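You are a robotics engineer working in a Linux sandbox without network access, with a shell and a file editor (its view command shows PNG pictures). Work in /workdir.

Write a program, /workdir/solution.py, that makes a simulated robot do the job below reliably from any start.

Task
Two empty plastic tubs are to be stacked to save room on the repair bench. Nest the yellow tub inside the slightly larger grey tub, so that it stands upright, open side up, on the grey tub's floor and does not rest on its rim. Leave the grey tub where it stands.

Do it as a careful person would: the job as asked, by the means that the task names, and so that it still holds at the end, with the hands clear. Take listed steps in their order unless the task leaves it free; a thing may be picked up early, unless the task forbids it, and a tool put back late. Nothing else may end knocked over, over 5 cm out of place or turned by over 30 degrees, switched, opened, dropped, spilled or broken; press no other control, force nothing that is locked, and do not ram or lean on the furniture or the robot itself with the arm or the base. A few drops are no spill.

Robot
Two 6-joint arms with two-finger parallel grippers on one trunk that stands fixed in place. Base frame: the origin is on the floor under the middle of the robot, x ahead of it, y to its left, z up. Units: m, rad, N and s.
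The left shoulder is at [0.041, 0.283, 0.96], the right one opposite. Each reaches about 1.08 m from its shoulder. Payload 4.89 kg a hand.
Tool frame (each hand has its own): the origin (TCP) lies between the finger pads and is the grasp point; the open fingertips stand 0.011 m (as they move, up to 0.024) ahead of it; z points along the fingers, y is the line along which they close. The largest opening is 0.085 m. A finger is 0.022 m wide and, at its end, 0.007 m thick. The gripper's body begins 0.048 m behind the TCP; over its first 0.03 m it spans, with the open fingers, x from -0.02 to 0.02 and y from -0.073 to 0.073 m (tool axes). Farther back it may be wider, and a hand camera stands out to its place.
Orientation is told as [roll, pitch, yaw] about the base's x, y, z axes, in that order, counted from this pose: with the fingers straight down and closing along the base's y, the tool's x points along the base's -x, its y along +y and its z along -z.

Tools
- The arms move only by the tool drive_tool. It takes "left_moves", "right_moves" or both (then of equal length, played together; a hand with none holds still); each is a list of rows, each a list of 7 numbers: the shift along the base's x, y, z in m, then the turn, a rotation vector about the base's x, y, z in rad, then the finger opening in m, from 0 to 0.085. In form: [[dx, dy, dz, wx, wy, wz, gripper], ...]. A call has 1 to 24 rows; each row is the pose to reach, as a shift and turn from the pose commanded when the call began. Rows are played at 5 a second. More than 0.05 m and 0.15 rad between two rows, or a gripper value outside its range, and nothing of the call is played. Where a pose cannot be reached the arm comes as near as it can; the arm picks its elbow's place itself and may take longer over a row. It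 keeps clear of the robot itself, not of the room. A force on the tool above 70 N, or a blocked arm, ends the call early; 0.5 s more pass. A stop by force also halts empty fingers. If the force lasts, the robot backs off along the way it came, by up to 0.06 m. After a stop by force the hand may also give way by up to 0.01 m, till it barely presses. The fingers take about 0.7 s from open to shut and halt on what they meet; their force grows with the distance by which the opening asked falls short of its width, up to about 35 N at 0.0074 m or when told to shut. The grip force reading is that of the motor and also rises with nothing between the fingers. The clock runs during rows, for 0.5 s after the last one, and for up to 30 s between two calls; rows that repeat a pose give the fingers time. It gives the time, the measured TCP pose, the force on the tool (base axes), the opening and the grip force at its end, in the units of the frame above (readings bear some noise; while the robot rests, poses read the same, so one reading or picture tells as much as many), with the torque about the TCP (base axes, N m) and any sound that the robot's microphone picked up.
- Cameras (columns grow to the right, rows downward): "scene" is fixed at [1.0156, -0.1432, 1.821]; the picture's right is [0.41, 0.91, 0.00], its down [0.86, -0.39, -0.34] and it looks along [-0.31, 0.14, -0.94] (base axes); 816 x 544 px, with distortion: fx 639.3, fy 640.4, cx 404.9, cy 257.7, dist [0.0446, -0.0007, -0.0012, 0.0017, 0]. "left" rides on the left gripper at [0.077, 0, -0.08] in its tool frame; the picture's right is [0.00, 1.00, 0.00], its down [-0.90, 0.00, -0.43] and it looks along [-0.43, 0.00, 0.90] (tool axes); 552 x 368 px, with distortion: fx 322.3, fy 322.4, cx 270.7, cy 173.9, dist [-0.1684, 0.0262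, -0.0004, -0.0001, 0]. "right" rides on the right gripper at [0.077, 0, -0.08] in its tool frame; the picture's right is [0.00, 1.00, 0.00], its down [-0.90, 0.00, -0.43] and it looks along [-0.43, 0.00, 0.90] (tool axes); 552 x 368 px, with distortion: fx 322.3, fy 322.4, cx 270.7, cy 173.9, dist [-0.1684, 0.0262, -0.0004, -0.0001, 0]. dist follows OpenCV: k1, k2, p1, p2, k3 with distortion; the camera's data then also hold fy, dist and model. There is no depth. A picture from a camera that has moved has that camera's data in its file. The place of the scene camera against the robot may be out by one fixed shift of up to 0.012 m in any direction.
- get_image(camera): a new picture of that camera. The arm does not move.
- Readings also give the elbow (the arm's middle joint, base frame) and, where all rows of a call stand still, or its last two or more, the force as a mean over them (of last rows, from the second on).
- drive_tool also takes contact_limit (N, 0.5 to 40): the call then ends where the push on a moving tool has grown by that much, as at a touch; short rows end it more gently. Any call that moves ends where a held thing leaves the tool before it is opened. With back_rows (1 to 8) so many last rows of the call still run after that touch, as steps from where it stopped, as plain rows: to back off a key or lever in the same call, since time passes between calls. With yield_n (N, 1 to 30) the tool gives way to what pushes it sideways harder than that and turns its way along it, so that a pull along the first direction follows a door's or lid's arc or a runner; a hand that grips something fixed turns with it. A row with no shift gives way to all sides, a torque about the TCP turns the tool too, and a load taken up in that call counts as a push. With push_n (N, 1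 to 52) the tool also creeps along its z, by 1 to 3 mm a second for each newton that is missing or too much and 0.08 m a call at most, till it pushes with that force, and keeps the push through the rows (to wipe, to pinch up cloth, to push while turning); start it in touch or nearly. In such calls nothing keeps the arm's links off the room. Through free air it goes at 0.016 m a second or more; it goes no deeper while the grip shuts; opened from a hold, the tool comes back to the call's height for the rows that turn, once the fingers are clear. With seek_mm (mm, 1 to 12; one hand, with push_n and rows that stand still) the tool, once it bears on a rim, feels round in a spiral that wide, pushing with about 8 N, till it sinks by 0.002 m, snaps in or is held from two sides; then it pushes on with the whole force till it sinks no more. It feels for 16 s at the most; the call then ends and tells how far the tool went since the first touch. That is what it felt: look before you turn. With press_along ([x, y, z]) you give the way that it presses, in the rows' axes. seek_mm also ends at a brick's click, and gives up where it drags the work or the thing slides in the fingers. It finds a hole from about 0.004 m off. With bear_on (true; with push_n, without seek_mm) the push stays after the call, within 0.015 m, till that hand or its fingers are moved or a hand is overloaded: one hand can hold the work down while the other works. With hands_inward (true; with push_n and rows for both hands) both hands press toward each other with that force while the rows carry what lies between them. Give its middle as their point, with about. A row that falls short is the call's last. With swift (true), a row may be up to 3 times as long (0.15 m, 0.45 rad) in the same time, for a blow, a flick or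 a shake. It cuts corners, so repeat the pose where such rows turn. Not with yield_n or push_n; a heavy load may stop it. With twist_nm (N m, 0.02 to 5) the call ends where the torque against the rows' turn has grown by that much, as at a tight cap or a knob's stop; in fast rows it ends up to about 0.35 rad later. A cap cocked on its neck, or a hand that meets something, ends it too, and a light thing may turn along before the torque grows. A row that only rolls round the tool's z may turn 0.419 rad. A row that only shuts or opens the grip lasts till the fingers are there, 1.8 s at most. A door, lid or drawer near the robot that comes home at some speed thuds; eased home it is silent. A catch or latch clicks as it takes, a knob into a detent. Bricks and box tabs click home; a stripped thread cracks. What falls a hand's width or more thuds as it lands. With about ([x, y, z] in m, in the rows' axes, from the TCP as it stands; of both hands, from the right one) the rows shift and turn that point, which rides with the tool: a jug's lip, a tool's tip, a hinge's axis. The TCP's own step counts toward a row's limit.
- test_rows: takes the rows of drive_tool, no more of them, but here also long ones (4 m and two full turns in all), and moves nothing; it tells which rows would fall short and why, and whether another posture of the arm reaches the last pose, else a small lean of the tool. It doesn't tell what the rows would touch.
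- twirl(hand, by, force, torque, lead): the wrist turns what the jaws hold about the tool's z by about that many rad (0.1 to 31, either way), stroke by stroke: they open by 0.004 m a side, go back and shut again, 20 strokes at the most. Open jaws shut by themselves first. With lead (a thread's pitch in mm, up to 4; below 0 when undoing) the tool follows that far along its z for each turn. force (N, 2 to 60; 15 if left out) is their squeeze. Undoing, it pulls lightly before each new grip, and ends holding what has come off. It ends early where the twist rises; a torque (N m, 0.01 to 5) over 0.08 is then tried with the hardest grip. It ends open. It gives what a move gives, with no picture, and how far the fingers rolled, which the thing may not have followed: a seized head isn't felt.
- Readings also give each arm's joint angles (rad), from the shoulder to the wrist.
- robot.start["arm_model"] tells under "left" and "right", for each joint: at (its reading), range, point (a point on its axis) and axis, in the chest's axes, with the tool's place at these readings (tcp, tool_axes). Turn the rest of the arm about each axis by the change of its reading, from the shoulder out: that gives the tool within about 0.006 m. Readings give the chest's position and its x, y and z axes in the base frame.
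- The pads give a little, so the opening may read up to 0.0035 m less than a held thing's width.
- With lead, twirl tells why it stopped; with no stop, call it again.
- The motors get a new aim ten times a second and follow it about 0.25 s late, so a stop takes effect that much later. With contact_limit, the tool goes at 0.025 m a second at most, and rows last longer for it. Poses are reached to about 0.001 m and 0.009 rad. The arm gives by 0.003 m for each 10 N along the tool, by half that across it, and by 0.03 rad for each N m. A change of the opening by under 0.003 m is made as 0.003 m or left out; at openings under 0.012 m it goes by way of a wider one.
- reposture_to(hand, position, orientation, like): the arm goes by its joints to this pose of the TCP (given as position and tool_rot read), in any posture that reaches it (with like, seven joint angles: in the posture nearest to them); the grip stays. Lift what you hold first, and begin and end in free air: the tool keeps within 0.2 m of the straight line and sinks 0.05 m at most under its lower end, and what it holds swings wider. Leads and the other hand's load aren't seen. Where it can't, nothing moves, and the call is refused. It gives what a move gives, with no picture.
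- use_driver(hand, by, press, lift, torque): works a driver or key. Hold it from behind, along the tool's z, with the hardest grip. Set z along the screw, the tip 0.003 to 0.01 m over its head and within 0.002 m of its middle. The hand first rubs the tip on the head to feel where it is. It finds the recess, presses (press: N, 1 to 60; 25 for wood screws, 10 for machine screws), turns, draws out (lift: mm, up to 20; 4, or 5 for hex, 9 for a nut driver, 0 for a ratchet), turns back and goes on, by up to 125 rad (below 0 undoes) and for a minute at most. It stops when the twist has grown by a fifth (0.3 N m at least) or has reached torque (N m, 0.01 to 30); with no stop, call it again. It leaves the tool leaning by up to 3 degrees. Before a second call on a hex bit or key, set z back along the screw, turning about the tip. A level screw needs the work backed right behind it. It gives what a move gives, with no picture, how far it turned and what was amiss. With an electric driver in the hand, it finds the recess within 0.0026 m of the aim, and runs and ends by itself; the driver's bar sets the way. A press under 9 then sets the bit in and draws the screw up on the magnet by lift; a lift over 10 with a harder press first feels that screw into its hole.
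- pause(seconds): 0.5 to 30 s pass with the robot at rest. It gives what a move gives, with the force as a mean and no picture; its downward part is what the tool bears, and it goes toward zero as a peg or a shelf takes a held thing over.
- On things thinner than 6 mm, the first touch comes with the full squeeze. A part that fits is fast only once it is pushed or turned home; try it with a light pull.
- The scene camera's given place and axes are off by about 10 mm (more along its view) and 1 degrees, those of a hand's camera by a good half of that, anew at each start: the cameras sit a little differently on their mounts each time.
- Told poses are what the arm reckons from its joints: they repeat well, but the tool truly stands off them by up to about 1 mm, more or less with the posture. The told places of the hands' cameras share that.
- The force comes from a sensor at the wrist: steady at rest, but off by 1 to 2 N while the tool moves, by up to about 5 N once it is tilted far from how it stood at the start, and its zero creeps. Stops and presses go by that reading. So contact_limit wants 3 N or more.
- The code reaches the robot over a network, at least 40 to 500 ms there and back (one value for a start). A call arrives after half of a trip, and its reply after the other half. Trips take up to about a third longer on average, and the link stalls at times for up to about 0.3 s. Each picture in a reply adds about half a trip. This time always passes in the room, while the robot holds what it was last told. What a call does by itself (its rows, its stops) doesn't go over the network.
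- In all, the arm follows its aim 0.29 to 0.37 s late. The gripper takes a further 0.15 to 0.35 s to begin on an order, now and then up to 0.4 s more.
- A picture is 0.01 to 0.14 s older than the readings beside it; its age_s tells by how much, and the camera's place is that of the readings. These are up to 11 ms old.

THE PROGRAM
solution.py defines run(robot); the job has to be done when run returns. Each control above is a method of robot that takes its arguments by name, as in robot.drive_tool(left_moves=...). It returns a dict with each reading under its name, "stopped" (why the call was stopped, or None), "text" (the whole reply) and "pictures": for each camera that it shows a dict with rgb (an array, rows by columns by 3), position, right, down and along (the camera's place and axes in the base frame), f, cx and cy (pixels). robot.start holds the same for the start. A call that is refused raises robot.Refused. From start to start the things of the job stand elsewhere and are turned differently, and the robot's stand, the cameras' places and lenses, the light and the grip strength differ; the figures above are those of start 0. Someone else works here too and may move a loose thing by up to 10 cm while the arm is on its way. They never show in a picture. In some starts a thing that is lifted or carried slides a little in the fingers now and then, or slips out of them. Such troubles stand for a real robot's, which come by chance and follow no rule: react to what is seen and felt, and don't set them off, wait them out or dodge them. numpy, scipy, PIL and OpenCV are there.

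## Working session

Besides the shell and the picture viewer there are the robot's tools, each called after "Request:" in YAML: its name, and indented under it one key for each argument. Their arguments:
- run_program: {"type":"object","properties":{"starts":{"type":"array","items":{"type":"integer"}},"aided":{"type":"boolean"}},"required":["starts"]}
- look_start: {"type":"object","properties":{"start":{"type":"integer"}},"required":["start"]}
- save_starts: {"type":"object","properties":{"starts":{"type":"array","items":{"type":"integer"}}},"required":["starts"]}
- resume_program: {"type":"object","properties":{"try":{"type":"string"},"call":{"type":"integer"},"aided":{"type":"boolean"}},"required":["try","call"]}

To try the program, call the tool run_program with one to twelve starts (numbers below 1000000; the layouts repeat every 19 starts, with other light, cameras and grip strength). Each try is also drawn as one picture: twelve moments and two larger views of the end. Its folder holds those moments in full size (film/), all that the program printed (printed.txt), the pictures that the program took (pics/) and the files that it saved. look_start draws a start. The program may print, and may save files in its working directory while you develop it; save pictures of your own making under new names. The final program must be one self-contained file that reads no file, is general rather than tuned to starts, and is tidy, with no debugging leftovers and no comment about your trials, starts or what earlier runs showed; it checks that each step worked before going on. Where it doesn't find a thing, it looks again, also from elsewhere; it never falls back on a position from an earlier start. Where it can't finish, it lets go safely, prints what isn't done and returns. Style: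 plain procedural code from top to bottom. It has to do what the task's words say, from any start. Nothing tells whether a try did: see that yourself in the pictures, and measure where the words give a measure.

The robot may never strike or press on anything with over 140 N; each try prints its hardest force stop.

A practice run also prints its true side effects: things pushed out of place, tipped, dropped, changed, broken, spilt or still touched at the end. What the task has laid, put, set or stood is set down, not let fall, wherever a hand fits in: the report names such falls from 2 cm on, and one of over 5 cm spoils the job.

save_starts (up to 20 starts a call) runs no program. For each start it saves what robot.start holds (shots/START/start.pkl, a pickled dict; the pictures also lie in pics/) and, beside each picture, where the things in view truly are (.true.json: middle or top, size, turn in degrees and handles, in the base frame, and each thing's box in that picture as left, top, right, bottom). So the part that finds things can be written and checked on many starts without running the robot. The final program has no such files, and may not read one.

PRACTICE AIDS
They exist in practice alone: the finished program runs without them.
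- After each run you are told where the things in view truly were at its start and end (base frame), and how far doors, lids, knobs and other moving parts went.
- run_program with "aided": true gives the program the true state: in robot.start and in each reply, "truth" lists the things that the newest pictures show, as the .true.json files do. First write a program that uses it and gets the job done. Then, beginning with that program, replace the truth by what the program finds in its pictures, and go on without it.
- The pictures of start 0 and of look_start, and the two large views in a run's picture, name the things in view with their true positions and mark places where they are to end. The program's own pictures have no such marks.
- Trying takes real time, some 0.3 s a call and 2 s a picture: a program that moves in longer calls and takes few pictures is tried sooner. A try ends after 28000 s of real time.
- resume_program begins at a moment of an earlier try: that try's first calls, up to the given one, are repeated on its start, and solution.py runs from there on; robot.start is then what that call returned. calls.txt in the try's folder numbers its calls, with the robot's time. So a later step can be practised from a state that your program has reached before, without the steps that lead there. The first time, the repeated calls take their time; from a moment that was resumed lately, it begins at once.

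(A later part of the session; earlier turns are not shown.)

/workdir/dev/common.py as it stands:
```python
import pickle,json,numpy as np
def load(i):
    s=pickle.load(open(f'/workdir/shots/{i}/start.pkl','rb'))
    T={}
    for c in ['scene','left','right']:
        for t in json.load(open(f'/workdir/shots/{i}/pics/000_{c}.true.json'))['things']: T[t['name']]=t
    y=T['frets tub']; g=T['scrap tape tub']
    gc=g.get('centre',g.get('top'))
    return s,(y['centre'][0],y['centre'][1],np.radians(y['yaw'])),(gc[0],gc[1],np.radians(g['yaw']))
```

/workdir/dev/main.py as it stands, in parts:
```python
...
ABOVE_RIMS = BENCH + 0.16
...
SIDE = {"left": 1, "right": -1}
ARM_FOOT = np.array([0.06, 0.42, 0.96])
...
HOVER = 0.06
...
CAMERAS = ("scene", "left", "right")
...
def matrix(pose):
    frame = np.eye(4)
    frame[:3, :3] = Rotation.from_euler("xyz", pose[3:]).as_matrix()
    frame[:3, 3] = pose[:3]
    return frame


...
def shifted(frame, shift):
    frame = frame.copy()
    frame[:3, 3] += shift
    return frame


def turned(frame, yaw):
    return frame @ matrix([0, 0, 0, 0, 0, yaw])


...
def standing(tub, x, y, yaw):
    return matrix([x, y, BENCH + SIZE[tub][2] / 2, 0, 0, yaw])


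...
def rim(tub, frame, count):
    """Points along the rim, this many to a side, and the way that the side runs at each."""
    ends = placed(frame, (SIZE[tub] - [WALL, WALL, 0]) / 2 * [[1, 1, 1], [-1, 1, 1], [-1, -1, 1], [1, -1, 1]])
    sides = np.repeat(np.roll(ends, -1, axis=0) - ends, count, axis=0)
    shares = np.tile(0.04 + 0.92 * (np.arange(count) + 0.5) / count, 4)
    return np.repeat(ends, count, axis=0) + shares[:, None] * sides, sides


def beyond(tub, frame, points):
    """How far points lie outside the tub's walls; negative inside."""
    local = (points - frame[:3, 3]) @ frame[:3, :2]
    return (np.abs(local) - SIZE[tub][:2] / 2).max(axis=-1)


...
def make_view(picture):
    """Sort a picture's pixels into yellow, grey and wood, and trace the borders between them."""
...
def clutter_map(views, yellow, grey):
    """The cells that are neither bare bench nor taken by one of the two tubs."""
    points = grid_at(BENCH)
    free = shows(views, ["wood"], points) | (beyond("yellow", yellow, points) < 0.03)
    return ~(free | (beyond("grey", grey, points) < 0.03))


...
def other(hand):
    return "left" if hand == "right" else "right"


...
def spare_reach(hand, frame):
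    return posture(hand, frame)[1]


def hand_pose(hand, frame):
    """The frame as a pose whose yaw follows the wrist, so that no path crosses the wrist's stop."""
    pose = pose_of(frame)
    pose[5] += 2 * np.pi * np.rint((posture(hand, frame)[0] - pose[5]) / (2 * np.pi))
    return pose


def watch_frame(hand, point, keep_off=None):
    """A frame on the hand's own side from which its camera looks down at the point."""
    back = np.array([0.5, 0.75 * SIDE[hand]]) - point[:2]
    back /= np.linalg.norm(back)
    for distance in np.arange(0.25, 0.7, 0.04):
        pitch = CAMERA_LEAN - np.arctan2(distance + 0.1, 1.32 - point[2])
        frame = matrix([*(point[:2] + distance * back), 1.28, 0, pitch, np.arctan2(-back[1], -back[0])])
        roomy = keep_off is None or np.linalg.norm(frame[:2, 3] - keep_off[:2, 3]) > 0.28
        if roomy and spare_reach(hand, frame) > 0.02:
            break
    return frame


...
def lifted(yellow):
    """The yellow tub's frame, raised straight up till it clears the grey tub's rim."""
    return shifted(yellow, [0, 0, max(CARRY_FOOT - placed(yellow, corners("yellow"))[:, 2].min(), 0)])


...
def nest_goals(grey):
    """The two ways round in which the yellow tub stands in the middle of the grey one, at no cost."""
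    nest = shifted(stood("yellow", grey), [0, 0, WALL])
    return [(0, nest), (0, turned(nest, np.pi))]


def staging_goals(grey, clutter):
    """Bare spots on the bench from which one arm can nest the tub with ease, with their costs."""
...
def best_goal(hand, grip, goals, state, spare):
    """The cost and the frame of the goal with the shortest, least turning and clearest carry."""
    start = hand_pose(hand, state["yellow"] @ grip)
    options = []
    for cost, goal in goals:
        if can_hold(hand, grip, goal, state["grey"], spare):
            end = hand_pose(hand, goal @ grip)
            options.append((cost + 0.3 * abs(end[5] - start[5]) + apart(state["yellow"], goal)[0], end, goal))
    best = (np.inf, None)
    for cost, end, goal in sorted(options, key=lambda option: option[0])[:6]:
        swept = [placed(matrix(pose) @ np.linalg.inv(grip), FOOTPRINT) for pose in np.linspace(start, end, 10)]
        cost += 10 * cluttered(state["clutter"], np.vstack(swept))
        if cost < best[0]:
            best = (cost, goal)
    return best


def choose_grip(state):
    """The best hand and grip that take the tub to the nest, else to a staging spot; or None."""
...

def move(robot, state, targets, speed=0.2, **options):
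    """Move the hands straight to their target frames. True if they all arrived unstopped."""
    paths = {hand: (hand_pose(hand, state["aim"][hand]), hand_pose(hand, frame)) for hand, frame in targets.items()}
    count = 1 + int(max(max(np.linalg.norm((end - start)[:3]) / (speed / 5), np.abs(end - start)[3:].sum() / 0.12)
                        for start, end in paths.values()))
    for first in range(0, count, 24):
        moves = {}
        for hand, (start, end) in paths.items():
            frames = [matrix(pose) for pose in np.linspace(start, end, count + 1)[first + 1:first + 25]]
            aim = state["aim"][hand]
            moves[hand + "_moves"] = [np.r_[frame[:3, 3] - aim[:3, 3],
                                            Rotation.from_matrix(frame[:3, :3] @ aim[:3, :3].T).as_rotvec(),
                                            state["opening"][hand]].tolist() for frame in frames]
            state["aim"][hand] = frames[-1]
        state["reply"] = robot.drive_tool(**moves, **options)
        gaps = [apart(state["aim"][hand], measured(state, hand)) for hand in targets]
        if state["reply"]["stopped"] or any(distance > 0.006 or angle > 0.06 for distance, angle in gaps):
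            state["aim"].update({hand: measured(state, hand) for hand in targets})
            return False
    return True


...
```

```bash
cd /workdir && cp dev/main.py solution.py; head -c 6000 runs/010_start108/printed.txt
```

```text
[0] LOC0 y28/g30 Y [0.949 0.139 0.922] t0.0 y95.7 ERR [ 2  0 -3] 0.7 tt0 | G [ 0.824 -0.283  0.919] t0.0 y0.3 ERR [ 4  0 -1] 0.3 tt0 | 2.0s
[5] LOC1 y55/g58 Y [0.952 0.137 0.921] t0.0 y94.8 ERR [ 5 -2 -4] -0.2 tt0 | G [ 0.823 -0.285  0.918] t0.0 y-0.2 ERR [ 3 -2 -2] -0.2 ttNone | 1.5s
   PLAN ('left', array([ 0.   ,  0.088,  0.032, -0.   ,  0.44 , -0.   ])) 0.2s
   MOVE! {'left': ([0.864, 0.129, 1.04, 0.0, 0.44, 1.655], [0.8253, 0.2343, 1.1416], 0.0284, [-0.3, -0.2, -0.3]), 'right': ([0.784, -0.193, 1.28, 0.0, -0.422, 1.099], [0.7415, -0.315, 1.2798], 0.0853, [0.8, -0.1, -0.5])}  t: 14.1
left_position: [0.8253, 0.2343, 1.1416]
left_tool_rot: [-0.004, 0.101, 0.539]
left_force: [-0.3, -0.2, -0.3]
left_moment: [0.03, -0.05, 0.02]
left_opening: 0.0284
left_grasp_force: 0.0
left_joint angles: [0.049, 0.988, 0.0, 0.056, 0.96, 1.511, 0.586]
left_elbow: [0.414, 0.3959, 1.1939]
left hand out of reach, approached as far as the arm can: row 17 (row 17: joint 3 at its end (1 is at the shoulder); short by 0.006 m and 0.052 rad)
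right_position: [0.7415, -0.315, 1.2798]
right_tool_rot: [-0.002, -0.361, 1.044]
right_force: [0.8, -0.1, -0.5]
right_moment: [0.02, 0.06, 0.01]
right_opening: 0.0853
right_grasp_force: 0.1
right_joint angles: [-0.162, 0.384, 0.0, 0.826, 1.344, 1.236, -1.183]
right_elbow: [0.2181, -0.4389, 1.3539]
left joints allow a turn about the tool's z of: [3.491, -2.443]
right joints allow a turn about the tool's z of: [4.189, -1.745]
chest position: [0.0, -0.000
Looking again: the hand did not get over the wall.
   MOVE! {'left': ([0.825, 0.234, 1.192, -0.004, 0.101, 0.539], [0.8241, 0.2344, 1.1451], 0.0284, [0.3, -0.3, -0.3])}  t: 16.8
left_position: [0.8241, 0.2344, 1.1451]
left_tool_rot: [-0.005, 0.099, 0.539]
left_force: [0.3, -0.3, -0.3]
left_moment: [0.03, 0.04, 0.02]
left_opening: 0.0284
left_grasp_force: 0.2
left_joint angles: [0.049, 0.995, 0.0, 0.035, 0.948, 1.511, 0.585]
left_elbow: [0.415, 0.3961, 1.192]
left hand out of reach, approached as far as the arm can: row 1 (row 1: joint 3 at its end (1 is at the shoulder); short by 0.013 m and 0.0 rad)
right_position: [0.7413, -0.3151, 1.2801]
right_tool_rot: [-0.002, -0.361, 1.044]
right_force: [0.8, 0.0, -0.2]
right_moment: [0.01, 0.07, 0.01]
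right_opening: 0.0853
right_grasp_force: 0.0
right_joint angles: [-0.162, 0.382, 0.0, 0.827, 1.344, 1.234, -1.183]
right_elbow: [0.2181, -0.4389, 1.3539]
left joints allow a turn about the tool's z of: [3.491, -2.443]
chest position: [-0.0001, -0.0001, 0.9601]
chest axes: [[1.0, 0.0, 0.0], [0.0, 1.0, 0.0], [0.0, 0.0
[21] LOC2 y55/g58 Y [0.952 0.137 0.922] t0.0 y94.5 ERR [ 5 -2 -3] -0.5 tt0 | G [ 0.823 -0.285  0.919] t0.0 y-0.3 ERR [ 3 -2 -1] -0.3 ttNone | 1.5s
   PLAN ('left', array([ 0.   ,  0.088,  0.032, -0.   ,  0.44 , -0.   ])) 0.2s
   MOVE! {'left': ([0.864, 0.13, 1.04, -0.0, 0.44, 1.65], [0.8248, 0.2378, 1.1468], 0.0281, [-0.5, -0.3, -0.1]), 'right': ([0.784, -0.193, 1.28, 0.0, -0.423, 1.099], [0.7402, -0.3208, 1.2808], 0.0853, [1.2, 0.1, 0.1])}  t: 29.5
left_position: [0.8248, 0.2378, 1.1468]
left_tool_rot: [-0.004, 0.089, 0.497]
left_force: [-0.5, -0.3, -0.1]
left_moment: [0.02, -0.04, 0.01]
left_opening: 0.0281
left_grasp_force: 0.1
left_joint angles: [0.047, 0.974, 0.0, 0.075, 0.974, 1.522, 0.543]
left_elbow: [0.411, 0.3961, 1.1989]
left hand out of reach, approached as far as the arm can: row 16 (row 16: joint 3 at its end (1 is at the shoulder); short by 0.006 m and 0.052 rad)
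right_position: [0.7402, -0.3208, 1.2808]
right_tool_rot: [0.005, -0.354, 1.035]
right_force: [1.2, 0.1, 0.1]
right_moment: [-0.01, 0.13, 0.03]
right_opening: 0.0853
right_grasp_force: 0.2
right_joint angles: [-0.169, 0.386, 0.0, 0.817, 1.33, 1.239, -1.185]
right_elbow: [0.219, -0.4401, 1.3539]
left joints allow a turn about the tool's z of: [3.491, -2.443]
right joints allow a turn about the tool's z of: [4.189, -1.745]
chest position: [-0.0002, -0.0
Looking again: the hand did not get over the wall.
   MOVE! {'left': ([0.825, 0.238, 1.197, -0.004, 0.089, 0.497], [0.8238, 0.2379, 1.1499], 0.0281, [-0.2, 0.0, -0.4])}  t: 32.4
left_position: [0.8238, 0.2379, 1.1499]
left_tool_rot: [-0.005, 0.089, 0.496]
left_force: [-0.2, 0.0, -0.4]
left_moment: [0.0, 0.0, 0.02]
left_opening: 0.0281
left_grasp_force: 0.1
left_joint angles: [0.047, 0.988, 0.0, 0.033, 0.949, 1.52, 0.541]
left_elbow: [0.4139, 0.3961, 1.194]
left hand out of reach, approached as far as the arm can: row 1 (row 1: joint 3 at its end (1 is at the shoulder); short by 0.013 m and 0.0 rad)
right_position: [0.7404, -0.3207, 1.2805]
right_tool_rot: [0.005, -0.356, 1.035]
right_force: [0.8, 0.5, -0.8]
right_moment: [-0.04, 0.04, 0.0]
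right_opening: 0.0853
right_grasp_force: 0.0
right_joint angles: [-0.171, 0.386, 0.0, 0.819, 1.33, 1.237, -1.185]
right_elbow: [0.219, -0.4401, 1.3539]
left joints allow a turn about the tool's z of: [3.491, -2.443]
chest position: [-0.0001, -0.0001, 0.9601]
chest axes: [[1.0, 0.0, 0.0], [0.0, 1.0, 0.0], [0.0, 0.0, 1.0
[37] LOC3 y55/g56 Y [0.953 0.138 0.923] t0.0 y94.9 ERR [ 6 -1 -2] -0.1 tt0 | G [ 0.824 -0.285  0.919] t0.0 y-0.2 ERR [ 4 -2 -1] -0.2 ttNone | 1.5s
   PLAN ('left', array([ 0.   ,  0.088,  0.032, -0.   ,  0.44 , -0.   ])) 0.2s
   MOVE! {'left': ([0.865, 0.131, 1.04, -0.0, 0.44, 1.656], [0.8252, 0.2391, 1.1465], 0.0284, [-0.3, 0.0, -0.5]), 'right': ([0.785, -0.191, 1.28, 0.0, -0.424, 1.099], [0.7411, -0.3149, 1.2794], 0.0853, [0.9, -0.2, 0.0])}  t: 45.5
left_position: [0.8252, 0.2391, 1.1465]
left_tool_rot: [-0.007, 0.092, 0.496]
left_force: [-0.3, 0.0, -0.5]
left_moment: [-0.02, -0.03, 0.01]
left_opening: 0.0284
left_grasp_force: 0.0
left_joint angles: [0.044, 0.981, 0.0, 0.059, 0.965, 1.517, 0.539]
left_elbow: [0.4121, 0.3971, 1.1969]
left hand out of reach, approached as far as the arm can: row 17 (row 17: joint 3 at its end (1 is at the shoulder); short by 0.012 m and 0.087 rad)
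right_position: [0.7411, -0.3149, 1.2794]
right_tool_rot: [-0.007, -0.363, 1.051]
right_force: [0.9, -0.2, 0.0]
right_moment: [0.
```

```bash
cd /workdir/dev && ls; ls ../shots | wc -l; ls ../shots | head -80 | tr '\n' ' '; for f in t3.py t4.py t8.py t9.py; do echo "== $f"; head -40 $f; done
```

```text
col.py
common.py
crop.py
drop.py
ev1.py
ev2.py
ev3.py
ev4.py
hint.py
main.py
main_009.py
main_v1.py
main_v2.py
main_v3.py
reach.py
see.py
see_new.txt
show.py
strip.py
summ.py
t1.py
t2.py
t3.py
t4.py
t5.py
t6.py
t7.py
t8.py
t9.py
vis.py
wrap.py
19
0 1 10 11 12 13 14 15 16 17 18 2 3 4 5 6 7 8 9 == t3.py
from common import *
from ev3 import *
import time
for i in range(19):
    s,y,g=load(i); t=time.time()
    views=[make_view(s['pictures'][c]) for c in CAMERAS]
    st=fresh(); st['failed']=[]; ok=locate(views,st,hands_clear=True); Y,G=st['yellow'],st['grey']
    def err(F,t):
        if F is None: return None
        p=pose_of(F); return np.round([(p[0]-t[0])*1000,(p[1]-t[1])*1000,np.degrees((p[5]-t[2]+np.pi/2)%np.pi-np.pi/2),tilt(F)],1)
    t1=time.time()-t; t=time.time()
    st['clutter']=clutter_map(views,Y,G); ch=choose_grip(st)
    direct=best_goal(*ch,nest_goals(G),st,0.005)
    sg='' if direct[1] is not None else np.round(pose_of(best_goal(*ch,staging_goals(G,st['clutter']),st,0.012)[1])[[0,1,5]],2)
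    print(i,np.round(y,2),np.round(g[:2],2),'Y',err(Y,y),'G',err(G,g),'%.1fs'%t1,ch[0],np.round(pose_of(ch[1])[[0,1,4,5]],2),'%.2f'%direct[0],sg,'%.1fs'%(time.time()-t))
== t4.py
from common import *
from ev3 import *
rng=np.random.default_rng(0); n=bad=0
for i in range(19):
    s,y,g=load(i)
    views=[make_view(s['pictures'][c]) for c in CAMERAS]
    Y0,G0=standing('yellow',*y),standing('grey',*g); C=clutter_map(views,Y0,G0); out=[]
    for which in 'yg':
      for a in np.arange(6)*np.pi/3:
        d=[0.1*np.cos(a),0.1*np.sin(a),0]
        Y=turned(shifted(Y0,d),rng.normal()*0.2) if which=='y' else Y0
        G=turned(shifted(G0,d),rng.normal()*0.2) if which=='g' else G0
        if beyond('grey',G,rim('yellow',Y,10)[0]).min()<0.005: out.append('-'); continue
        st=dict(yellow=Y,grey=G,clutter=C,failed=[]); legs=''
        for k in range(4):
            ch=choose_grip(st)
            if ch is None: legs+='X'; break
            legs+=ch[0][0]
            if best_goal(*ch,nest_goals(G),st,0.005)[1] is not None: break
            st['yellow']=best_goal(*ch,staging_goals(G,C),st,0.012)[1]
        n+=1; bad+='X' in legs; out.append(legs)
    print(i,np.round(y,2),np.round(g[:2],2),out,flush=True)
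print(n,bad)
== t8.py
from ev3 import *
import glob
C=[]; from ev3 import _a
_p=main.likeness
def pl(v,F):
    o=_p(v,F); f=last['f']; C.append((F,f['support']['grey'],_a(v,'grey',F),o)); return o
main.likeness=pl
for f in sorted(glob.glob('/workdir/runs/%s/log.pkl'%sys.argv[1])):
    LL=pickle.load(open(f,'rb'))
    for k in ((0,1,len(LL)-1) if '005' in f else (0,3)):
        L=LL[k]; V=[make_view(L['pics'][c]) for c in CAMERAS]; st=fresh(); C.clear(); locate(V,st,hands_clear=True)
        G=truthF(L['T']['scrap tape tub']); tr=[c for c in C if apart(c[0],G)[0]<0.03]; fa=[c for c in C if apart(c[0],G)[0]>0.03 and c[1]>=14 and c[2]<0.09]
        sc=lambda c:c[1]*(1-5*c[2])*c[3]
        fm=lambda c:'%d/%.3f/%.2f=%.0f'%(*c[1:],sc(c))
        print(f.split('/')[-2],k,'true',fm(max(tr,key=sc)) if tr else None,'false',[ (fm(c),*c[0][:2,3].round(2).tolist()) for c in sorted(fa,key=sc)[::-1][:2]])
== t9.py
# tubs displaced by 10 cm since the last look
from ev3 import *
import glob
rng=np.random.default_rng(1); n=bad=0
for f in sorted(glob.glob('/workdir/runs/%s/log.pkl'%sys.argv[1])):
    LL=pickle.load(open(f,'rb'))
    for k,L in enumerate(LL[:6]):
        if k==0 or L['y'] is None: continue
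        V=[make_view(L['pics'][c]) for c in CAMERAS]
        Y=truthF(L['T']['frets tub']); G=truthF(L['T']['scrap tape tub'])
        st=dict(yellow=L['y'],grey=G,mounts=L['mounts'])
        a=rng.uniform(0,7); d=rng.uniform(0.04,0.1)
        st['grey']=turned(shifted(G,[d*np.cos(a),d*np.sin(a),0]),rng.uniform(-0.3,0.3))
        if not L['held']:
            a=rng.uniform(0,7); st['yellow']=turned(shifted(L['y'],[d*np.cos(a),d*np.sin(a),0]),rng.uniform(-0.3,0.3))
        t0=time.time(); J.clear(); ok=locate(V,st,L['held'],L.get('clear',k<2)); n+=1
        if len(ok)<2 or apart(st['yellow'],Y)[0]>0.012 or apart(st['grey'],G)[0]>0.012 or abs(np.sin(pose_of(st['grey'])[5]-pose_of(G)[5]))>0.05:
            bad+=1; J[:]=[j for j in J if j[0]=='g']; report(f.split('/')[-2]+':%d%s'%(k,'c' if L.get('clear',k<2) else ''),st,ok,L['T'],t0,L['held'])
print(bad,n)
```

```bash
cd /workdir/dev && python - <<'E'
s=open('main.py').read()
s=s.replace('''def watch_frame(hand, point, keep_off=None):''','''def along_way(start, end, bow, count):
    """Frames at this many even steps from one pose to another, on a way whose middle stands out by the bow."""
    shares = np.linspace(0, 1, count + 1)[1:]
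    return [matrix(start + share * (end - start) + 4 * share * (1 - share) * bow) for share in shares]


def way_between(hand, first, last):
    """The end poses of the way between two frames, and the bow toward the arm that keeps it within reach."""
    start, end = hand_pose(hand, first), hand_pose(hand, last)
    inward = np.r_[ARM_FOOT[:2] * [1, SIDE[hand]] - (start + end)[:2] / 2, np.zeros(4)]
    needed = min(spare_reach(hand, first), spare_reach(hand, last), 0.015) - 0.003
    for bow in np.arange(0, 0.2, 0.02)[:, None] * inward:
        if all(spare_reach(hand, frame) > needed for frame in along_way(start, end, bow, 12)):
            return start, end, bow
    return start, end, np.zeros(6)


def watch_frame(hand, point, keep_off=None):''')
old=s[s.index('def move(robot'):s.index('        state["reply"] = robot.drive_tool(**moves')]
new='''def move(robot, state, targets, speed=0.2, **options):
    """Move the hands to their target frames, as straight as they can. True if they all arrived unstopped."""
    ways = {hand: way_between(hand, state["aim"][hand], frame) for hand, frame in targets.items()}
    spans = [np.abs(end - start) + 4 * np.abs(bow) for start, end, bow in ways.values()]
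    count = 1 + int(max(max(np.linalg.norm(span[:3]) / (speed / 5), span[3:].sum() / 0.12) for span in spans))
    for first in range(0, count, 24):
        moves = {}
        for hand, way in ways.items():
            frames = along_way(*way, count)[first:first + 24]
            aim = state["aim"][hand]
            moves[hand + "_moves"] = [np.r_[frame[:3, 3] - aim[:3, 3],
                                            Rotation.from_matrix(frame[:3, :3] @ aim[:3, :3].T).as_rotvec(),
                                            state["opening"][hand]].tolist() for frame in frames]
            state["aim"][hand] = frames[-1]
'''
s=s.replace(old,new)
s=s.replace('''    start = hand_pose(hand, state["yellow"] @ grip)
    options = []''','''    start = hand_pose(hand, state["yellow"] @ grip)
    options = []''')
open('main.py','w').write(s)
E
cat > t10.py <<'E'
from common import *
from ev3 import *
import time
rng=np.random.default_rng(0); n=0; R=[]
def chk(tag,h,a,b):
    st,en,bow=way_between(h,a,b)
    s0=min(spare_reach(h,f) for f in along_way(st,en,np.zeros(6),30)); s1=min(spare_reach(h,f) for f in along_way(st,en,bow,30))
    R.append((tag,s0,s1,np.linalg.norm(bow),spare_reach(h,a),spare_reach(h,b),i))
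for i in range(19):
    s,y,g=load(i)
    views=[make_view(s['pictures'][c]) for c in CAMERAS]
    Y0,G0=standing('yellow',*y),standing('grey',*g); C=clutter_map(views,Y0,G0)
    for k in range(7):
        a=rng.uniform(0,7); d=np.array([0.1*np.cos(a),0.1*np.sin(a),0])*(k>0)
        Y=turned(shifted(Y0,d),rng.normal()*0.3*(k>0)) if k%2==0 else Y0
        G=turned(shifted(G0,d),rng.normal()*0.3) if k%2 else G0
        if beyond('grey',G,rim('yellow',Y,10)[0]).min()<0.005: continue
        st=dict(yellow=Y,grey=G,clutter=C,failed=[])
        aim={h:matrix(np.r_[s[h+'_position'],s[h+'_tool_rot']]) for h in SIDE}
        def go(tag,h,F):
            chk(tag,h,aim[h],F); aim[h]=F
        done=False
        for leg in range(4):
            pts=sorted([st['yellow'][:3,3],G[:3,3]],key=lambda p:-p[1])
            for h,p in zip(SIDE,pts): go('survey',h,watch_frame(h,p))
            if done: break
            ch=choose_grip(st)
            if ch is None: break
            h,grip=ch; Y=st['yellow']; hover=Y@shifted(grip,[0,0,HOVER]); high=shifted(hover,[0,0,max(ABOVE_RIMS-hover[2,3],0)])
            go('hover',h,high); go('watch',other(h),watch_frame(other(h),Y[:3,3],hover))
            go('pre',h,Y@shifted(grip,[0,0,0.05])); go('down',h,Y@grip); go('lift',h,lifted(Y)@grip)
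            goal=best_goal(h,grip,nest_goals(G),st,0.005)[1]; done=goal is not None
            if not done: goal=best_goal(h,grip,staging_goals(G,C),st,0.012)[1]
            go('carry',h,lifted(goal)@grip); go('watch2',other(h),watch_frame(other(h),goal[:3,3]+[0,0,0.06],aim[h]))
            go('lower',h,goal@grip); go('up',h,shifted(aim[h],[0,0,max(ABOVE_RIMS-aim[h][2,3],0.05)])); st['yellow']=goal
for tag in dict.fromkeys(r[0] for r in R):
    r=[x for x in R if x[0]==tag]
    print(tag,len(r),'straight<0:',sum(x[1]<0 for x in r),'bowed<0:',sum(x[2]<0 for x in r),'bowed',sum(x[3]>0 for x in r),'max bow %.3f'%max(x[3] for x in r),'min end %.3f'%min(x[5] for x in r),'min %.3f -> %.3f'%(min(x[1] for x in r),min(x[2] for x in r)))
for x in R:
    if x[2]<0: print(x[0],np.round(x[1:],3))
E
time python t10.py
```

```text
survey 570 straight<0: 6 bowed<0: 0 bowed 15 max bow 0.049 min end 0.021 min -0.024 -> 0.013
hover 163 straight<0: 10 bowed<0: 0 bowed 13 max bow 0.103 min end 0.016 min -0.069 -> 0.014
watch 163 straight<0: 0 bowed<0: 0 bowed 0 max bow 0.000 min end 0.021 min 0.021 -> 0.021
pre 163 straight<0: 0 bowed<0: 0 bowed 0 max bow 0.000 min end 0.016 min 0.016 -> 0.016
down 163 straight<0: 0 bowed<0: 0 bowed 0 max bow 0.000 min end 0.016 min 0.016 -> 0.016
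lift 163 straight<0: 0 bowed<0: 0 bowed 0 max bow 0.000 min end 0.013 min 0.013 -> 0.013
carry 163 straight<0: 1 bowed<0: 0 bowed 1 max bow 0.114 min end 0.012 min -0.082 -> 0.012
watch2 163 straight<0: 0 bowed<0: 0 bowed 0 max bow 0.000 min end 0.021 min 0.021 -> 0.021
lower 163 straight<0: 0 bowed<0: 0 bowed 0 max bow 0.000 min end 0.042 min 0.014 -> 0.014
up 163 straight<0: 0 bowed<0: 0 bowed 0 max bow 0.000 min end 0.026 min 0.026 -> 0.026
real	0m33.234s
user	0m32.952s
sys	0m0.186s
```

```bash
cd /workdir && awk 'length>118{print FILENAME": "FNR": "length}' dev/main.py; python -m pyflakes dev/main.py 2>&1 | head; cp dev/main.py solution.py; diff dev/main_009.py solution.py
```

```text
python3.13: No module named pyflakes
460a461,477
> def along_way(start, end, bow, count):
>     """Frames at this many even steps from one pose to another, on a way whose middle stands out by the bow."""
>     shares = np.linspace(0, 1, count + 1)[1:]
>     return [matrix(start + share * (end - start) + 4 * share * (1 - share) * bow) for share in shares]
> 
> 
> def way_between(hand, first, last):
>     """The end poses of the way between two frames, and the bow toward the arm that keeps it within reach."""
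>     start, end = hand_pose(hand, first), hand_pose(hand, last)
>     inward = np.r_[ARM_FOOT[:2] * [1, SIDE[hand]] - (start + end)[:2] / 2, np.zeros(4)]
>     needed = min(spare_reach(hand, first), spare_reach(hand, last), 0.015) - 0.003
>     for bow in np.arange(0, 0.2, 0.02)[:, None] * inward:
>         if all(spare_reach(hand, frame) > needed for frame in along_way(start, end, bow, 12)):
>             return start, end, bow
>     return start, end, np.zeros(6)
> 
> 
575,578c592,595
<     """Move the hands straight to their target frames. True if they all arrived unstopped."""
<     paths = {hand: (hand_pose(hand, state["aim"][hand]), hand_pose(hand, frame)) for hand, frame in targets.items()}
<     count = 1 + int(max(max(np.linalg.norm((end - start)[:3]) / (speed / 5), np.abs(end - start)[3:].sum() / 0.12)
<                         for start, end in paths.values()))
---
>     """Move the hands to their target frames, as straight as they can. True if they all arrived unstopped."""
>     ways = {hand: way_between(hand, state["aim"][hand], frame) for hand, frame in targets.items()}
>     spans = [np.abs(end - start) + 4 * np.abs(bow) for start, end, bow in ways.values()]
>     count = 1 + int(max(max(np.linalg.norm(span[:3]) / (speed / 5), span[3:].sum() / 0.12) for span in spans))
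581,582c598,599
<         for hand, (start, end) in paths.items():
<             frames = [matrix(pose) for pose in np.linspace(start, end, count + 1)[first + 1:first + 25]]
---
>         for hand, way in ways.items():
>             frames = along_way(*way, count)[first:first + 24]
```

Request:
run_program:
  starts: [108,112,113,114,115,116,117,118,119,120,121,122]

```text
start 108: the program ran to its end; ended at 112 s after 52 calls; force stops 0; side effects: none; picture: runs/011_start108/film.png
truly, at the start (base frame, m): frets tub middle [0.947, 0.139, 0.925], turned -85.0 degrees; scrap tape tub top [0.82, -0.283, 0.883], turned -180.0 degrees; scrap tape tub middle [0.82, -0.283, 0.92], turned -180.0 degrees
truly, at the end (base frame, m): frets tub middle [0.82, -0.284, 0.929], turned -180.0 degrees; scrap tape tub top [0.82, -0.283, 0.883], turned 180.0 degrees
truly, parts that move: valve tester power switch turns from -7 (shut) to 7 (open) degrees: -7 at the start, -7 to -7 on the way, -7 at the end; valve tester test key slides from 0 (shut) to 3 (open) mm: -0 at the start, -0 to -0 on the way, -0 at the end; polish spray trigger turns from 0 (shut) to 20 (open) degrees: -0 at the start, -0 to -0 on the way, -0 at the end
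Done: the yellow tub stands on the grey tub's floor.

start 112: the program ran to its end; ended at 42 s after 28 calls; force stops 0; side effects: none; picture: runs/011_start112/film.png
truly, at the start (base frame, m): frets tub middle [0.722, 0.08, 0.925], turned 67.0 degrees; scrap tape tub top [0.692, -0.22, 0.883], turned 180.0 degrees; scrap tape tub middle [0.692, -0.22, 0.92], turned 180.0 degrees
truly, at the end (base frame, m): frets tub middle [0.692, -0.22, 0.929], turned 0.0 degrees; scrap tape tub top [0.692, -0.22, 0.883], turned 180.0 degrees
truly, parts that move: valve tester test key slides from 0 (shut) to 3 (open) mm: -0 at the start, -0 to -0 on the way, -0 at the end
Done: the yellow tub stands on the grey tub's floor.

start 113: the program ran to its end; ended at 50 s after 29 calls; force stops 0; side effects: none; picture: runs/011_start113/film.png
truly, at the start (base frame, m): frets tub middle [0.802, 0.356, 0.925], turned -154.0 degrees; scrap tape tub top [0.706, -0.12, 0.883], turned 180.0 degrees; valve tester power switch middle [0.814, 0.595, 0.965], turned to -7.0 degrees (shut -7.0, open 7.0); amplifier valve middle [0.692, 0.646, 0.895], turned -88.0 degrees; valve tester test key middle [0.81, 0.67, 0.963], slid to -0.0 (shut 0.0, open 0.003); scrap tape tub middle [0.706, -0.12, 0.92], turned 180.0 degrees; amplifier valve middle [0.691, 0.741, 0.895], turned 83.0 degrees; valve tester heater v selector middle [0.808, 0.765, 0.969], turned to 0.0 degrees (shut 0.0, open 150.0); valve tester middle [0.87, 0.69, 0.921], turned -90.0 degrees
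truly, at the end (base frame, m): frets tub middle [0.706, -0.12, 0.929], turned 180.0 degrees; scrap tape tub top [0.706, -0.12, 0.883], turned 180.0 degrees
truly, parts that move: valve tester power switch turns from -7 (shut) to 7 (open) degrees: -7 at the start, -7 to -7 on the way, -7 at the end; valve tester test key slides from 0 (shut) to 3 (open) mm: -0 at the start, -0 to -0 on the way, -0 at the end; valve tester heater v selector turns from 0 (shut) to 150 (open) degrees: 0 at the start, 0 to 0 on the way, 0 at the end; polish spray trigger turns from 0 (shut) to 20 (open) degrees: -0 at the start, -0 to -0 on the way, -0 at the end
Done: the yellow tub stands on the grey tub's floor.

start 114: the program ran to its end; ended at 106 s after 66 calls; force stops 0; side effects: none; picture: runs/011_start114/film.png
truly, at the start (base frame, m): frets tub middle [0.91, 0.106, 0.925], turned -28.0 degrees; scrap tape tub top [0.873, -0.22, 0.883], turned -180.0 degrees
truly, at the end (base frame, m): frets tub middle [0.871, -0.219, 0.929], turned -1.0 degrees; scrap tape tub top [0.873, -0.22, 0.883], turned -180.0 degrees
truly, parts that move: valve tester power switch turns from -7 (shut) to 7 (open) degrees: -7 at the start, -7 to -7 on the way, -7 at the end; valve tester test key slides from 0 (shut) to 3 (open) mm: -0 at the start, -0 to -0 on the way, -0 at the end; polish spray trigger turns from 0 (shut) to 20 (open) degrees: -0 at the start, -0 to -0 on the way, -0 at the end
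Looking again: the tub slipped out of the fingers.
Done: the yellow tub stands on the grey tub's floor.

start 115: the program ran to its end; ended at 48 s after 28 calls; force stops 0; side effects: none; picture: runs/011_start115/film.png
truly, at the start (base frame, m): frets tub middle [0.781, 0.252, 0.925], turned 150.0 degrees; scrap tape tub top [0.82, -0.096, 0.883], turned 180.0 degrees; scrap tape tub middle [0.82, -0.096, 0.92], turned 180.0 degrees
truly, at the end (base frame, m): frets tub middle [0.82, -0.096, 0.929], turned 180.0 degrees; scrap tape tub top [0.82, -0.096, 0.883], turned 180.0 degrees
truly, parts that move: valve tester test key slides from 0 (shut) to 3 (open) mm: -0 at the start, -0 to -0 on the way, -0 at the end; valve tester heater v selector turns from 0 (shut) to 150 (open) degrees: 0 at the start, 0 to 0 on the way, 0 at the end; valve tester power switch turns from -7 (shut) to 7 (open) degrees: -7 at the start, -7 to -7 on the way, -7 at the end
Done: the yellow tub stands on the grey tub's floor.

start 116: the program ran to its end; ended at 79 s after 50 calls; force stops 0; side effects: none; picture: runs/011_start116/film.png
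truly, at the start (base frame, m): frets tub middle [0.802, 0.309, 0.925], turned -73.0 degrees; scrap tape tub top [0.82, -0.223, 0.883], turned 180.0 degrees; scrap tape tub middle [0.82, -0.223, 0.92], turned 180.0 degrees; amplifier valve middle [0.692, 0.596, 0.895], turned -88.0 degrees; amplifier valve middle [0.691, 0.691, 0.895], turned 83.0 degrees; valve tester test key middle [0.81, 0.62, 0.963], slid to -0.0 (shut 0.0, open 0.003)
truly, at the end (base frame, m): frets tub middle [0.82, -0.222, 0.929], turned -180.0 degrees; scrap tape tub top [0.82, -0.223, 0.883], turned 180.0 degrees
truly, parts that move: valve tester test key slides from 0 (shut) to 3 (open) mm: -0 at the start, -0 to -0 on the way, -0 at the end; valve tester power switch turns from -7 (shut) to 7 (open) degrees: -7 at the start, -7 to -7 on the way, -7 at the end; valve tester heater v selector turns from 0 (shut) to 150 (open) degrees: 0 at the start, 0 to 0 on the way, 0 at the end; polish spray trigger turns from 0 (shut) to 20 (open) degrees: -0 at the start, -0 to -0 on the way, -0 at the end
Done: the yellow tub stands on the grey tub's floor.

start 117: the program ran to its end; ended at 85 s after 56 calls; force stops 0; side effects: none; picture: runs/011_start117/film.png
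truly, at the start (base frame, m): frets tub middle [0.912, 0.075, 0.925], turned 141.0 degrees; scrap tape tub top [0.82, -0.309, 0.883], turned -180.0 degrees; scrap tape tub middle [0.82, -0.309, 0.92], turned -180.0 degrees
truly, at the end (base frame, m): frets tub middle [0.82, -0.309, 0.929], turned -180.0 degrees; scrap tape tub top [0.82, -0.309, 0.883], turned -180.0 degrees
truly, parts that move: valve tester power switch turns from -7 (shut) to 7 (open) degrees: -7 at the start, -7 to -7 on the way, -7 at the end; polish spray trigger turns from 0 (shut) to 20 (open) degrees: -0 at the start, -0 to -0 on the way, -0 at the end
Done: the yellow tub stands on the grey tub's floor.

start 118: the program ran to its end; ended at 152 s after 92 calls; force stops 0; side effects: none; picture: runs/011_start118/film.png
truly, at the start (base frame, m): frets tub middle [0.922, 0.278, 0.925], turned -92.0 degrees; scrap tape tub top [0.863, -0.17, 0.883], turned -180.0 degrees; valve tester power switch middle [0.814, 0.545, 0.965], turned to -7.0 degrees (shut -7.0, open 7.0); scrap tape tub middle [0.863, -0.17, 0.92], turned -180.0 degrees; amplifier valve middle [0.692, 0.596, 0.895], turned -88.0 degrees; valve tester test key middle [0.81, 0.62, 0.963], slid to -0.0 (shut 0.0, open 0.003)
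truly, at the end (base frame, m): frets tub middle [0.863, -0.171, 0.929], turned 180.0 degrees; scrap tape tub top [0.863, -0.17, 0.883], turned 180.0 degrees
truly, parts that move: valve tester power switch turns from -7 (shut) to 7 (open) degrees: -7 at the start, -7 to -7 on the way, -7 at the end; valve tester test key slides from 0 (shut) to 3 (open) mm: -0 at the start, -0 to -0 on the way, -0 at the end; valve tester heater v selector turns from 0 (shut) to 150 (open) degrees: 0 at the start, 0 to 0 on the way, 0 at the end; polish spray trigger turns from 0 (shut) to 20 (open) degrees: -0 at the start, -0 to -0 on the way, -0 at the end
Looking again: the tub slipped out of the fingers.
Looking again: the tub slipped out of the fingers.
Looking again: the tub slipped out of the fingers.
Done: the yellow tub stands on the grey tub's floor.

start 119: the program ran to its end; ended at 96 s after 50 calls; force stops 0; side effects: none; picture: runs/011_start119/film.png
truly, at the start (base frame, m): frets tub middle [0.879, 0.081, 0.925], turned 137.0 degrees; scrap tape tub top [0.82, -0.247, 0.883], turned 180.0 degrees; scrap tape tub middle [0.82, -0.247, 0.92], turned 180.0 degrees
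truly, at the end (base frame, m): frets tub middle [0.821, -0.247, 0.929], turned -179.0 degrees; scrap tape tub top [0.82, -0.247, 0.883], turned 180.0 degrees
truly, parts that move: valve tester power switch turns from -7 (shut) to 7 (open) degrees: -7 at the start, -7 to -7 on the way, -7 at the end; valve tester test key slides from 0 (shut) to 3 (open) mm: -0 at the start, -0 to -0 on the way, -0 at the end; polish spray trigger turns from 0 (shut) to 20 (open) degrees: -0 at the start, -0 to -0 on the way, -0 at the end
Done: the yellow tub stands on the grey tub's floor.

start 120: the program ran to its end; ended at 156 s after 102 calls; force stops 0; side effects: none; picture: runs/011_start120/film.png
truly, at the start (base frame, m): frets tub middle [0.748, 0.201, 0.925], turned -86.0 degrees; scrap tape tub top [0.687, -0.12, 0.883], turned -180.0 degrees; valve tester power switch middle [0.814, 0.595, 0.965], turned to -7.0 degrees (shut -7.0, open 7.0); scrap tape tub middle [0.687, -0.12, 0.92], turned -180.0 degrees; amplifier valve middle [0.692, 0.646, 0.895], turned -88.0 degrees; valve tester test key middle [0.81, 0.67, 0.963], slid to -0.0 (shut 0.0, open 0.003)
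truly, at the end (base frame, m): frets tub middle [0.687, -0.121, 0.929], turned 0.0 degrees; scrap tape tub top [0.687, -0.12, 0.883], turned -180.0 degrees
truly, parts that move: valve tester power switch turns from -7 (shut) to 7 (open) degrees: -7 at the start, -7 to -7 on the way, -7 at the end; valve tester test key slides from 0 (shut) to 3 (open) mm: -0 at the start, -0 to -0 on the way, -0 at the end; polish spray trigger turns from 0 (shut) to 20 (open) degrees: -0 at the start, -0 to -0 on the way, -0 at the end
Looking again: the tub slipped out of the fingers.
Looking again: the tub slipped out of the fingers.
Looking again: the tub slipped out of the fingers.
Looking again: the tub slipped out of the fingers.
Looking again: the tub slipped out of the fingers.
Done: the yellow tub stands on the grey tub's floor.

start 121: the program ran to its end; ended at 76 s after 45 calls; force stops 0; side effects: none; picture: runs/011_start121/film.png
truly, at the start (base frame, m): frets tub middle [0.697, 0.351, 0.925], turned 22.0 degrees; scrap tape tub top [0.82, -0.129, 0.883], turned 180.0 degrees; scrap tape tub middle [0.82, -0.129, 0.92], turned 180.0 degrees; valve tester power switch middle [0.814, 0.545, 0.965], turned to -7.0 degrees (shut -7.0, open 7.0); amplifier valve middle [0.692, 0.596, 0.895], turned -88.0 degrees
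truly, at the end (base frame, m): frets tub middle [0.819, -0.13, 0.929], turned 0.0 degrees; scrap tape tub top [0.82, -0.129, 0.883], turned 180.0 degrees
truly, parts that move: valve tester power switch turns from -7 (shut) to 7 (open) degrees: -7 at the start, -7 to -7 on the way, -7 at the end; valve tester test key slides from 0 (shut) to 3 (open) mm: -0 at the start, -0 to -0 on the way, -0 at the end; valve tester heater v selector turns from 0 (shut) to 150 (open) degrees: 0 at the start, 0 to 0 on the way, 0 at the end
Looking again: the tub slipped out of the fingers.
Done: the yellow tub stands on the grey tub's floor.

start 122: the program ran to its end; ended at 41 s after 27 calls; force stops 0; side effects: none; picture: runs/011_start122/film.png
truly, at the start (base frame, m): frets tub middle [0.784, 0.101, 0.925], turned 39.0 degrees; scrap tape tub top [0.87, -0.225, 0.883], turned 180.0 degrees
truly, at the end (base frame, m): frets tub middle [0.871, -0.225, 0.929], turned 0.0 degrees; scrap tape tub top [0.87, -0.225, 0.883], turned 180.0 degrees
truly, parts that move: valve tester power switch turns from -7 (shut) to 7 (open) degrees: -7 at the start, -7 to -7 on the way, -7 at the end
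Done: the yellow tub stands on the grey tub's floor.
```

View /workdir/runs/011_start120/film.png

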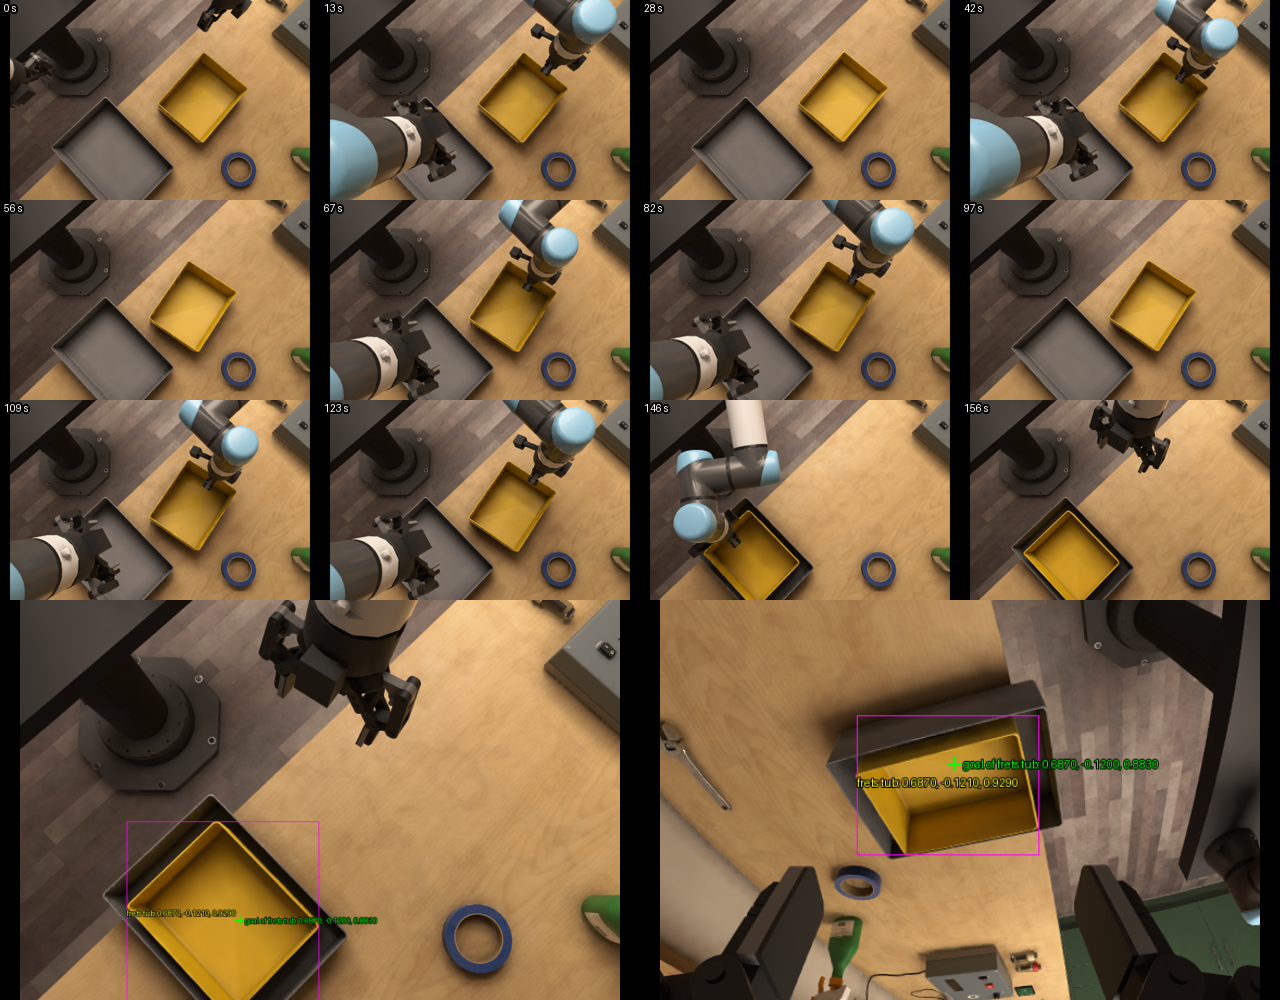

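View /workdir/runs/011_start118/film.png

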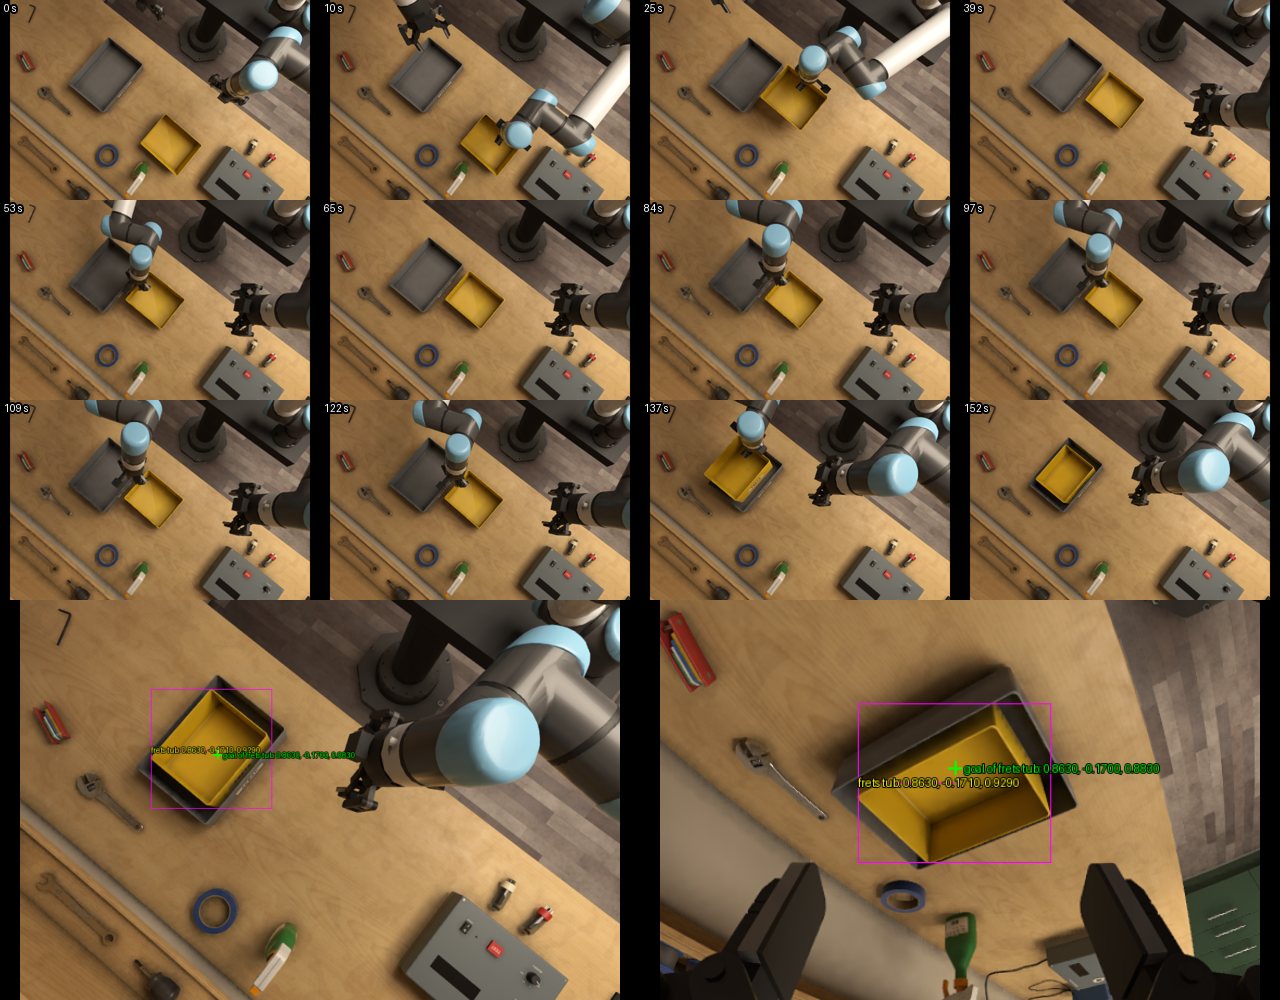

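```bash
cd /workdir && cat runs/011_start120/calls.txt | awk '{printf "%s:%s%s ", $1,$2,substr($4,1,1)}'; echo; cat runs/011_start118/calls.txt | awk '{printf "%s:%s%s ", $1,$2,substr($4,1,1)}'; echo; ls runs/011_start120/pics | head -100 | tr '\n' ' '
```

```text
1:6.3d 2:6.4g 3:6.6g 4:6.8g 5:12.6d 6:12.7g 7:12.9g 8:13.1g 9:14.9d 10:17.6d 11:19.1d 12:20.8d 13:22.3d 14:23.6d 15:27.8d 16:27.9g 17:28.1g 18:28.2g 19:33.8d 20:33.9g 21:34.1g 22:34.2g 23:38.9d 24:41.6d 25:42.9d 26:44.8d 27:44.9g 28:45.1g 29:45.2g 30:47.9d 31:49.4d 32:50.7d 33:55.9d 34:56.0g 35:56.2g 36:56.4g 37:61.7d 38:61.8g 39:62.0g 40:62.2g 41:64.4d 42:67.1d 43:68.7d 44:70.9d 45:72.2d 46:73.5d 47:77.0d 48:77.1g 49:77.3g 50:77.5g 51:82.3d 52:82.4g 53:82.6g 54:82.8g 55:85.0d 56:87.7d 57:89.2d 58:90.8d 59:92.3d 60:93.6d 61:97.1d 62:97.2g 63:97.4g 64:97.6g 65:102.4d 66:102.5g 67:102.6g 68:102.8g 69:104.9d 70:107.6d 71:109.2d 72:111.2d 73:112.5d 74:113.8d 75:117.3d 76:117.5g 77:117.7g 78:117.8g 79:122.9d 80:123.0g 81:123.2g 82:123.4g 83:125.6d 84:128.3d 85:130.0d 86:131.9d 87:132.0g 88:132.2g 89:132.4g 90:137.8d 91:137.9g 92:138.1g 93:138.3g 94:140.3d 95:145.9d 96:147.2d 97:148.9d 98:154.4d 99:155.7d 100:155.8g 101:156.0g 102:156.2g 
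1:5.1d 2:5.2g 3:5.5g 4:5.8g 5:10.2d 6:10.3g 7:10.6g 8:10.9g 9:13.7d 10:16.4d 11:18.0d 12:19.9d 13:20.1g 14:20.4g 15:20.7g 16:24.8d 17:24.9g 18:25.2g 19:25.5g 20:27.8d 21:33.5d 22:34.9d 23:36.6d 24:39.3d 25:39.5g 26:39.8g 27:40.0g 28:47.0d 29:47.1g 30:47.4g 31:47.7g 32:50.3d 33:53.1d 34:54.6d 35:56.2d 36:57.7d 37:59.1d 38:64.4d 39:64.6g 40:64.9g 41:65.2g 42:72.0d 43:72.1g 44:72.4g 45:72.7g 46:75.2d 47:78.0d 48:79.5d 49:81.2d 50:82.7d 51:84.0d 52:89.4d 53:89.6g 54:89.8g 55:90.1g 56:96.8d 57:97.0g 58:97.3g 59:97.5g 60:100.0d 61:102.8d 62:104.5d 63:106.2d 64:107.8d 65:109.1d 66:114.3d 67:114.5g 68:114.7g 69:115.0g 70:121.8d 71:121.9g 72:122.2g 73:122.5g 74:125.1d 75:127.8d 76:129.4d 77:131.3d 78:131.5g 79:131.8g 80:132.0g 81:136.9d 82:137.1g 83:137.4g 84:137.6g 85:139.8d 86:145.4d 87:146.9d 88:148.4d 89:151.2d 90:151.4g 91:151.7g 92:151.9g 
000_left.json 000_left.png 000_right.json 000_right.png 000_scene.json 000_scene.png 003_scene.json 003_scene.png 004_left.json 004_left.png 005_right.json 005_right.png 008_scene.json 008_scene.png 009_left.json 009_left.png 010_right.json 010_right.png 020_scene.json 020_scene.png 021_left.json 021_left.png 022_right.json 022_right.png 025_scene.json 025_scene.png 026_left.json 026_left.png 027_right.json 027_right.png 033_scene.json 033_scene.png 034_left.json 034_left.png 035_right.json 035_right.png 042_scene.json 042_scene.png 043_left.json 043_left.png 044_right.json 044_right.png 047_scene.json 047_scene.png 048_left.json 048_left.png 049_right.json 049_right.png 059_scene.json 059_scene.png 060_left.json 060_left.png 061_right.json 061_right.png 064_scene.json 064_scene.png 065_left.json 065_left.png 066_right.json 066_right.png 076_scene.json 076_scene.png 077_left.json 077_left.png 078_right.json 078_right.png 081_scene.json 081_scene.png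 082_left.json 082_left.png 083_right.json 083_right.png 093_scene.json 093_scene.png 094_left.json 094_left.png 095_right.json 095_right.png 097_scene.json 097_scene.png 098_left.json 098_left.png 099_right.json 099_right.png 105_scene.json 105_scene.png 106_left.json 106_left.png 107_right.json 107_right.png 109_scene.json 109_scene.png 110_left.json 110_left.png 111_right.json 111_right.png 120_scene.json 120_scene.png 121_left.json 121_left.png 
```

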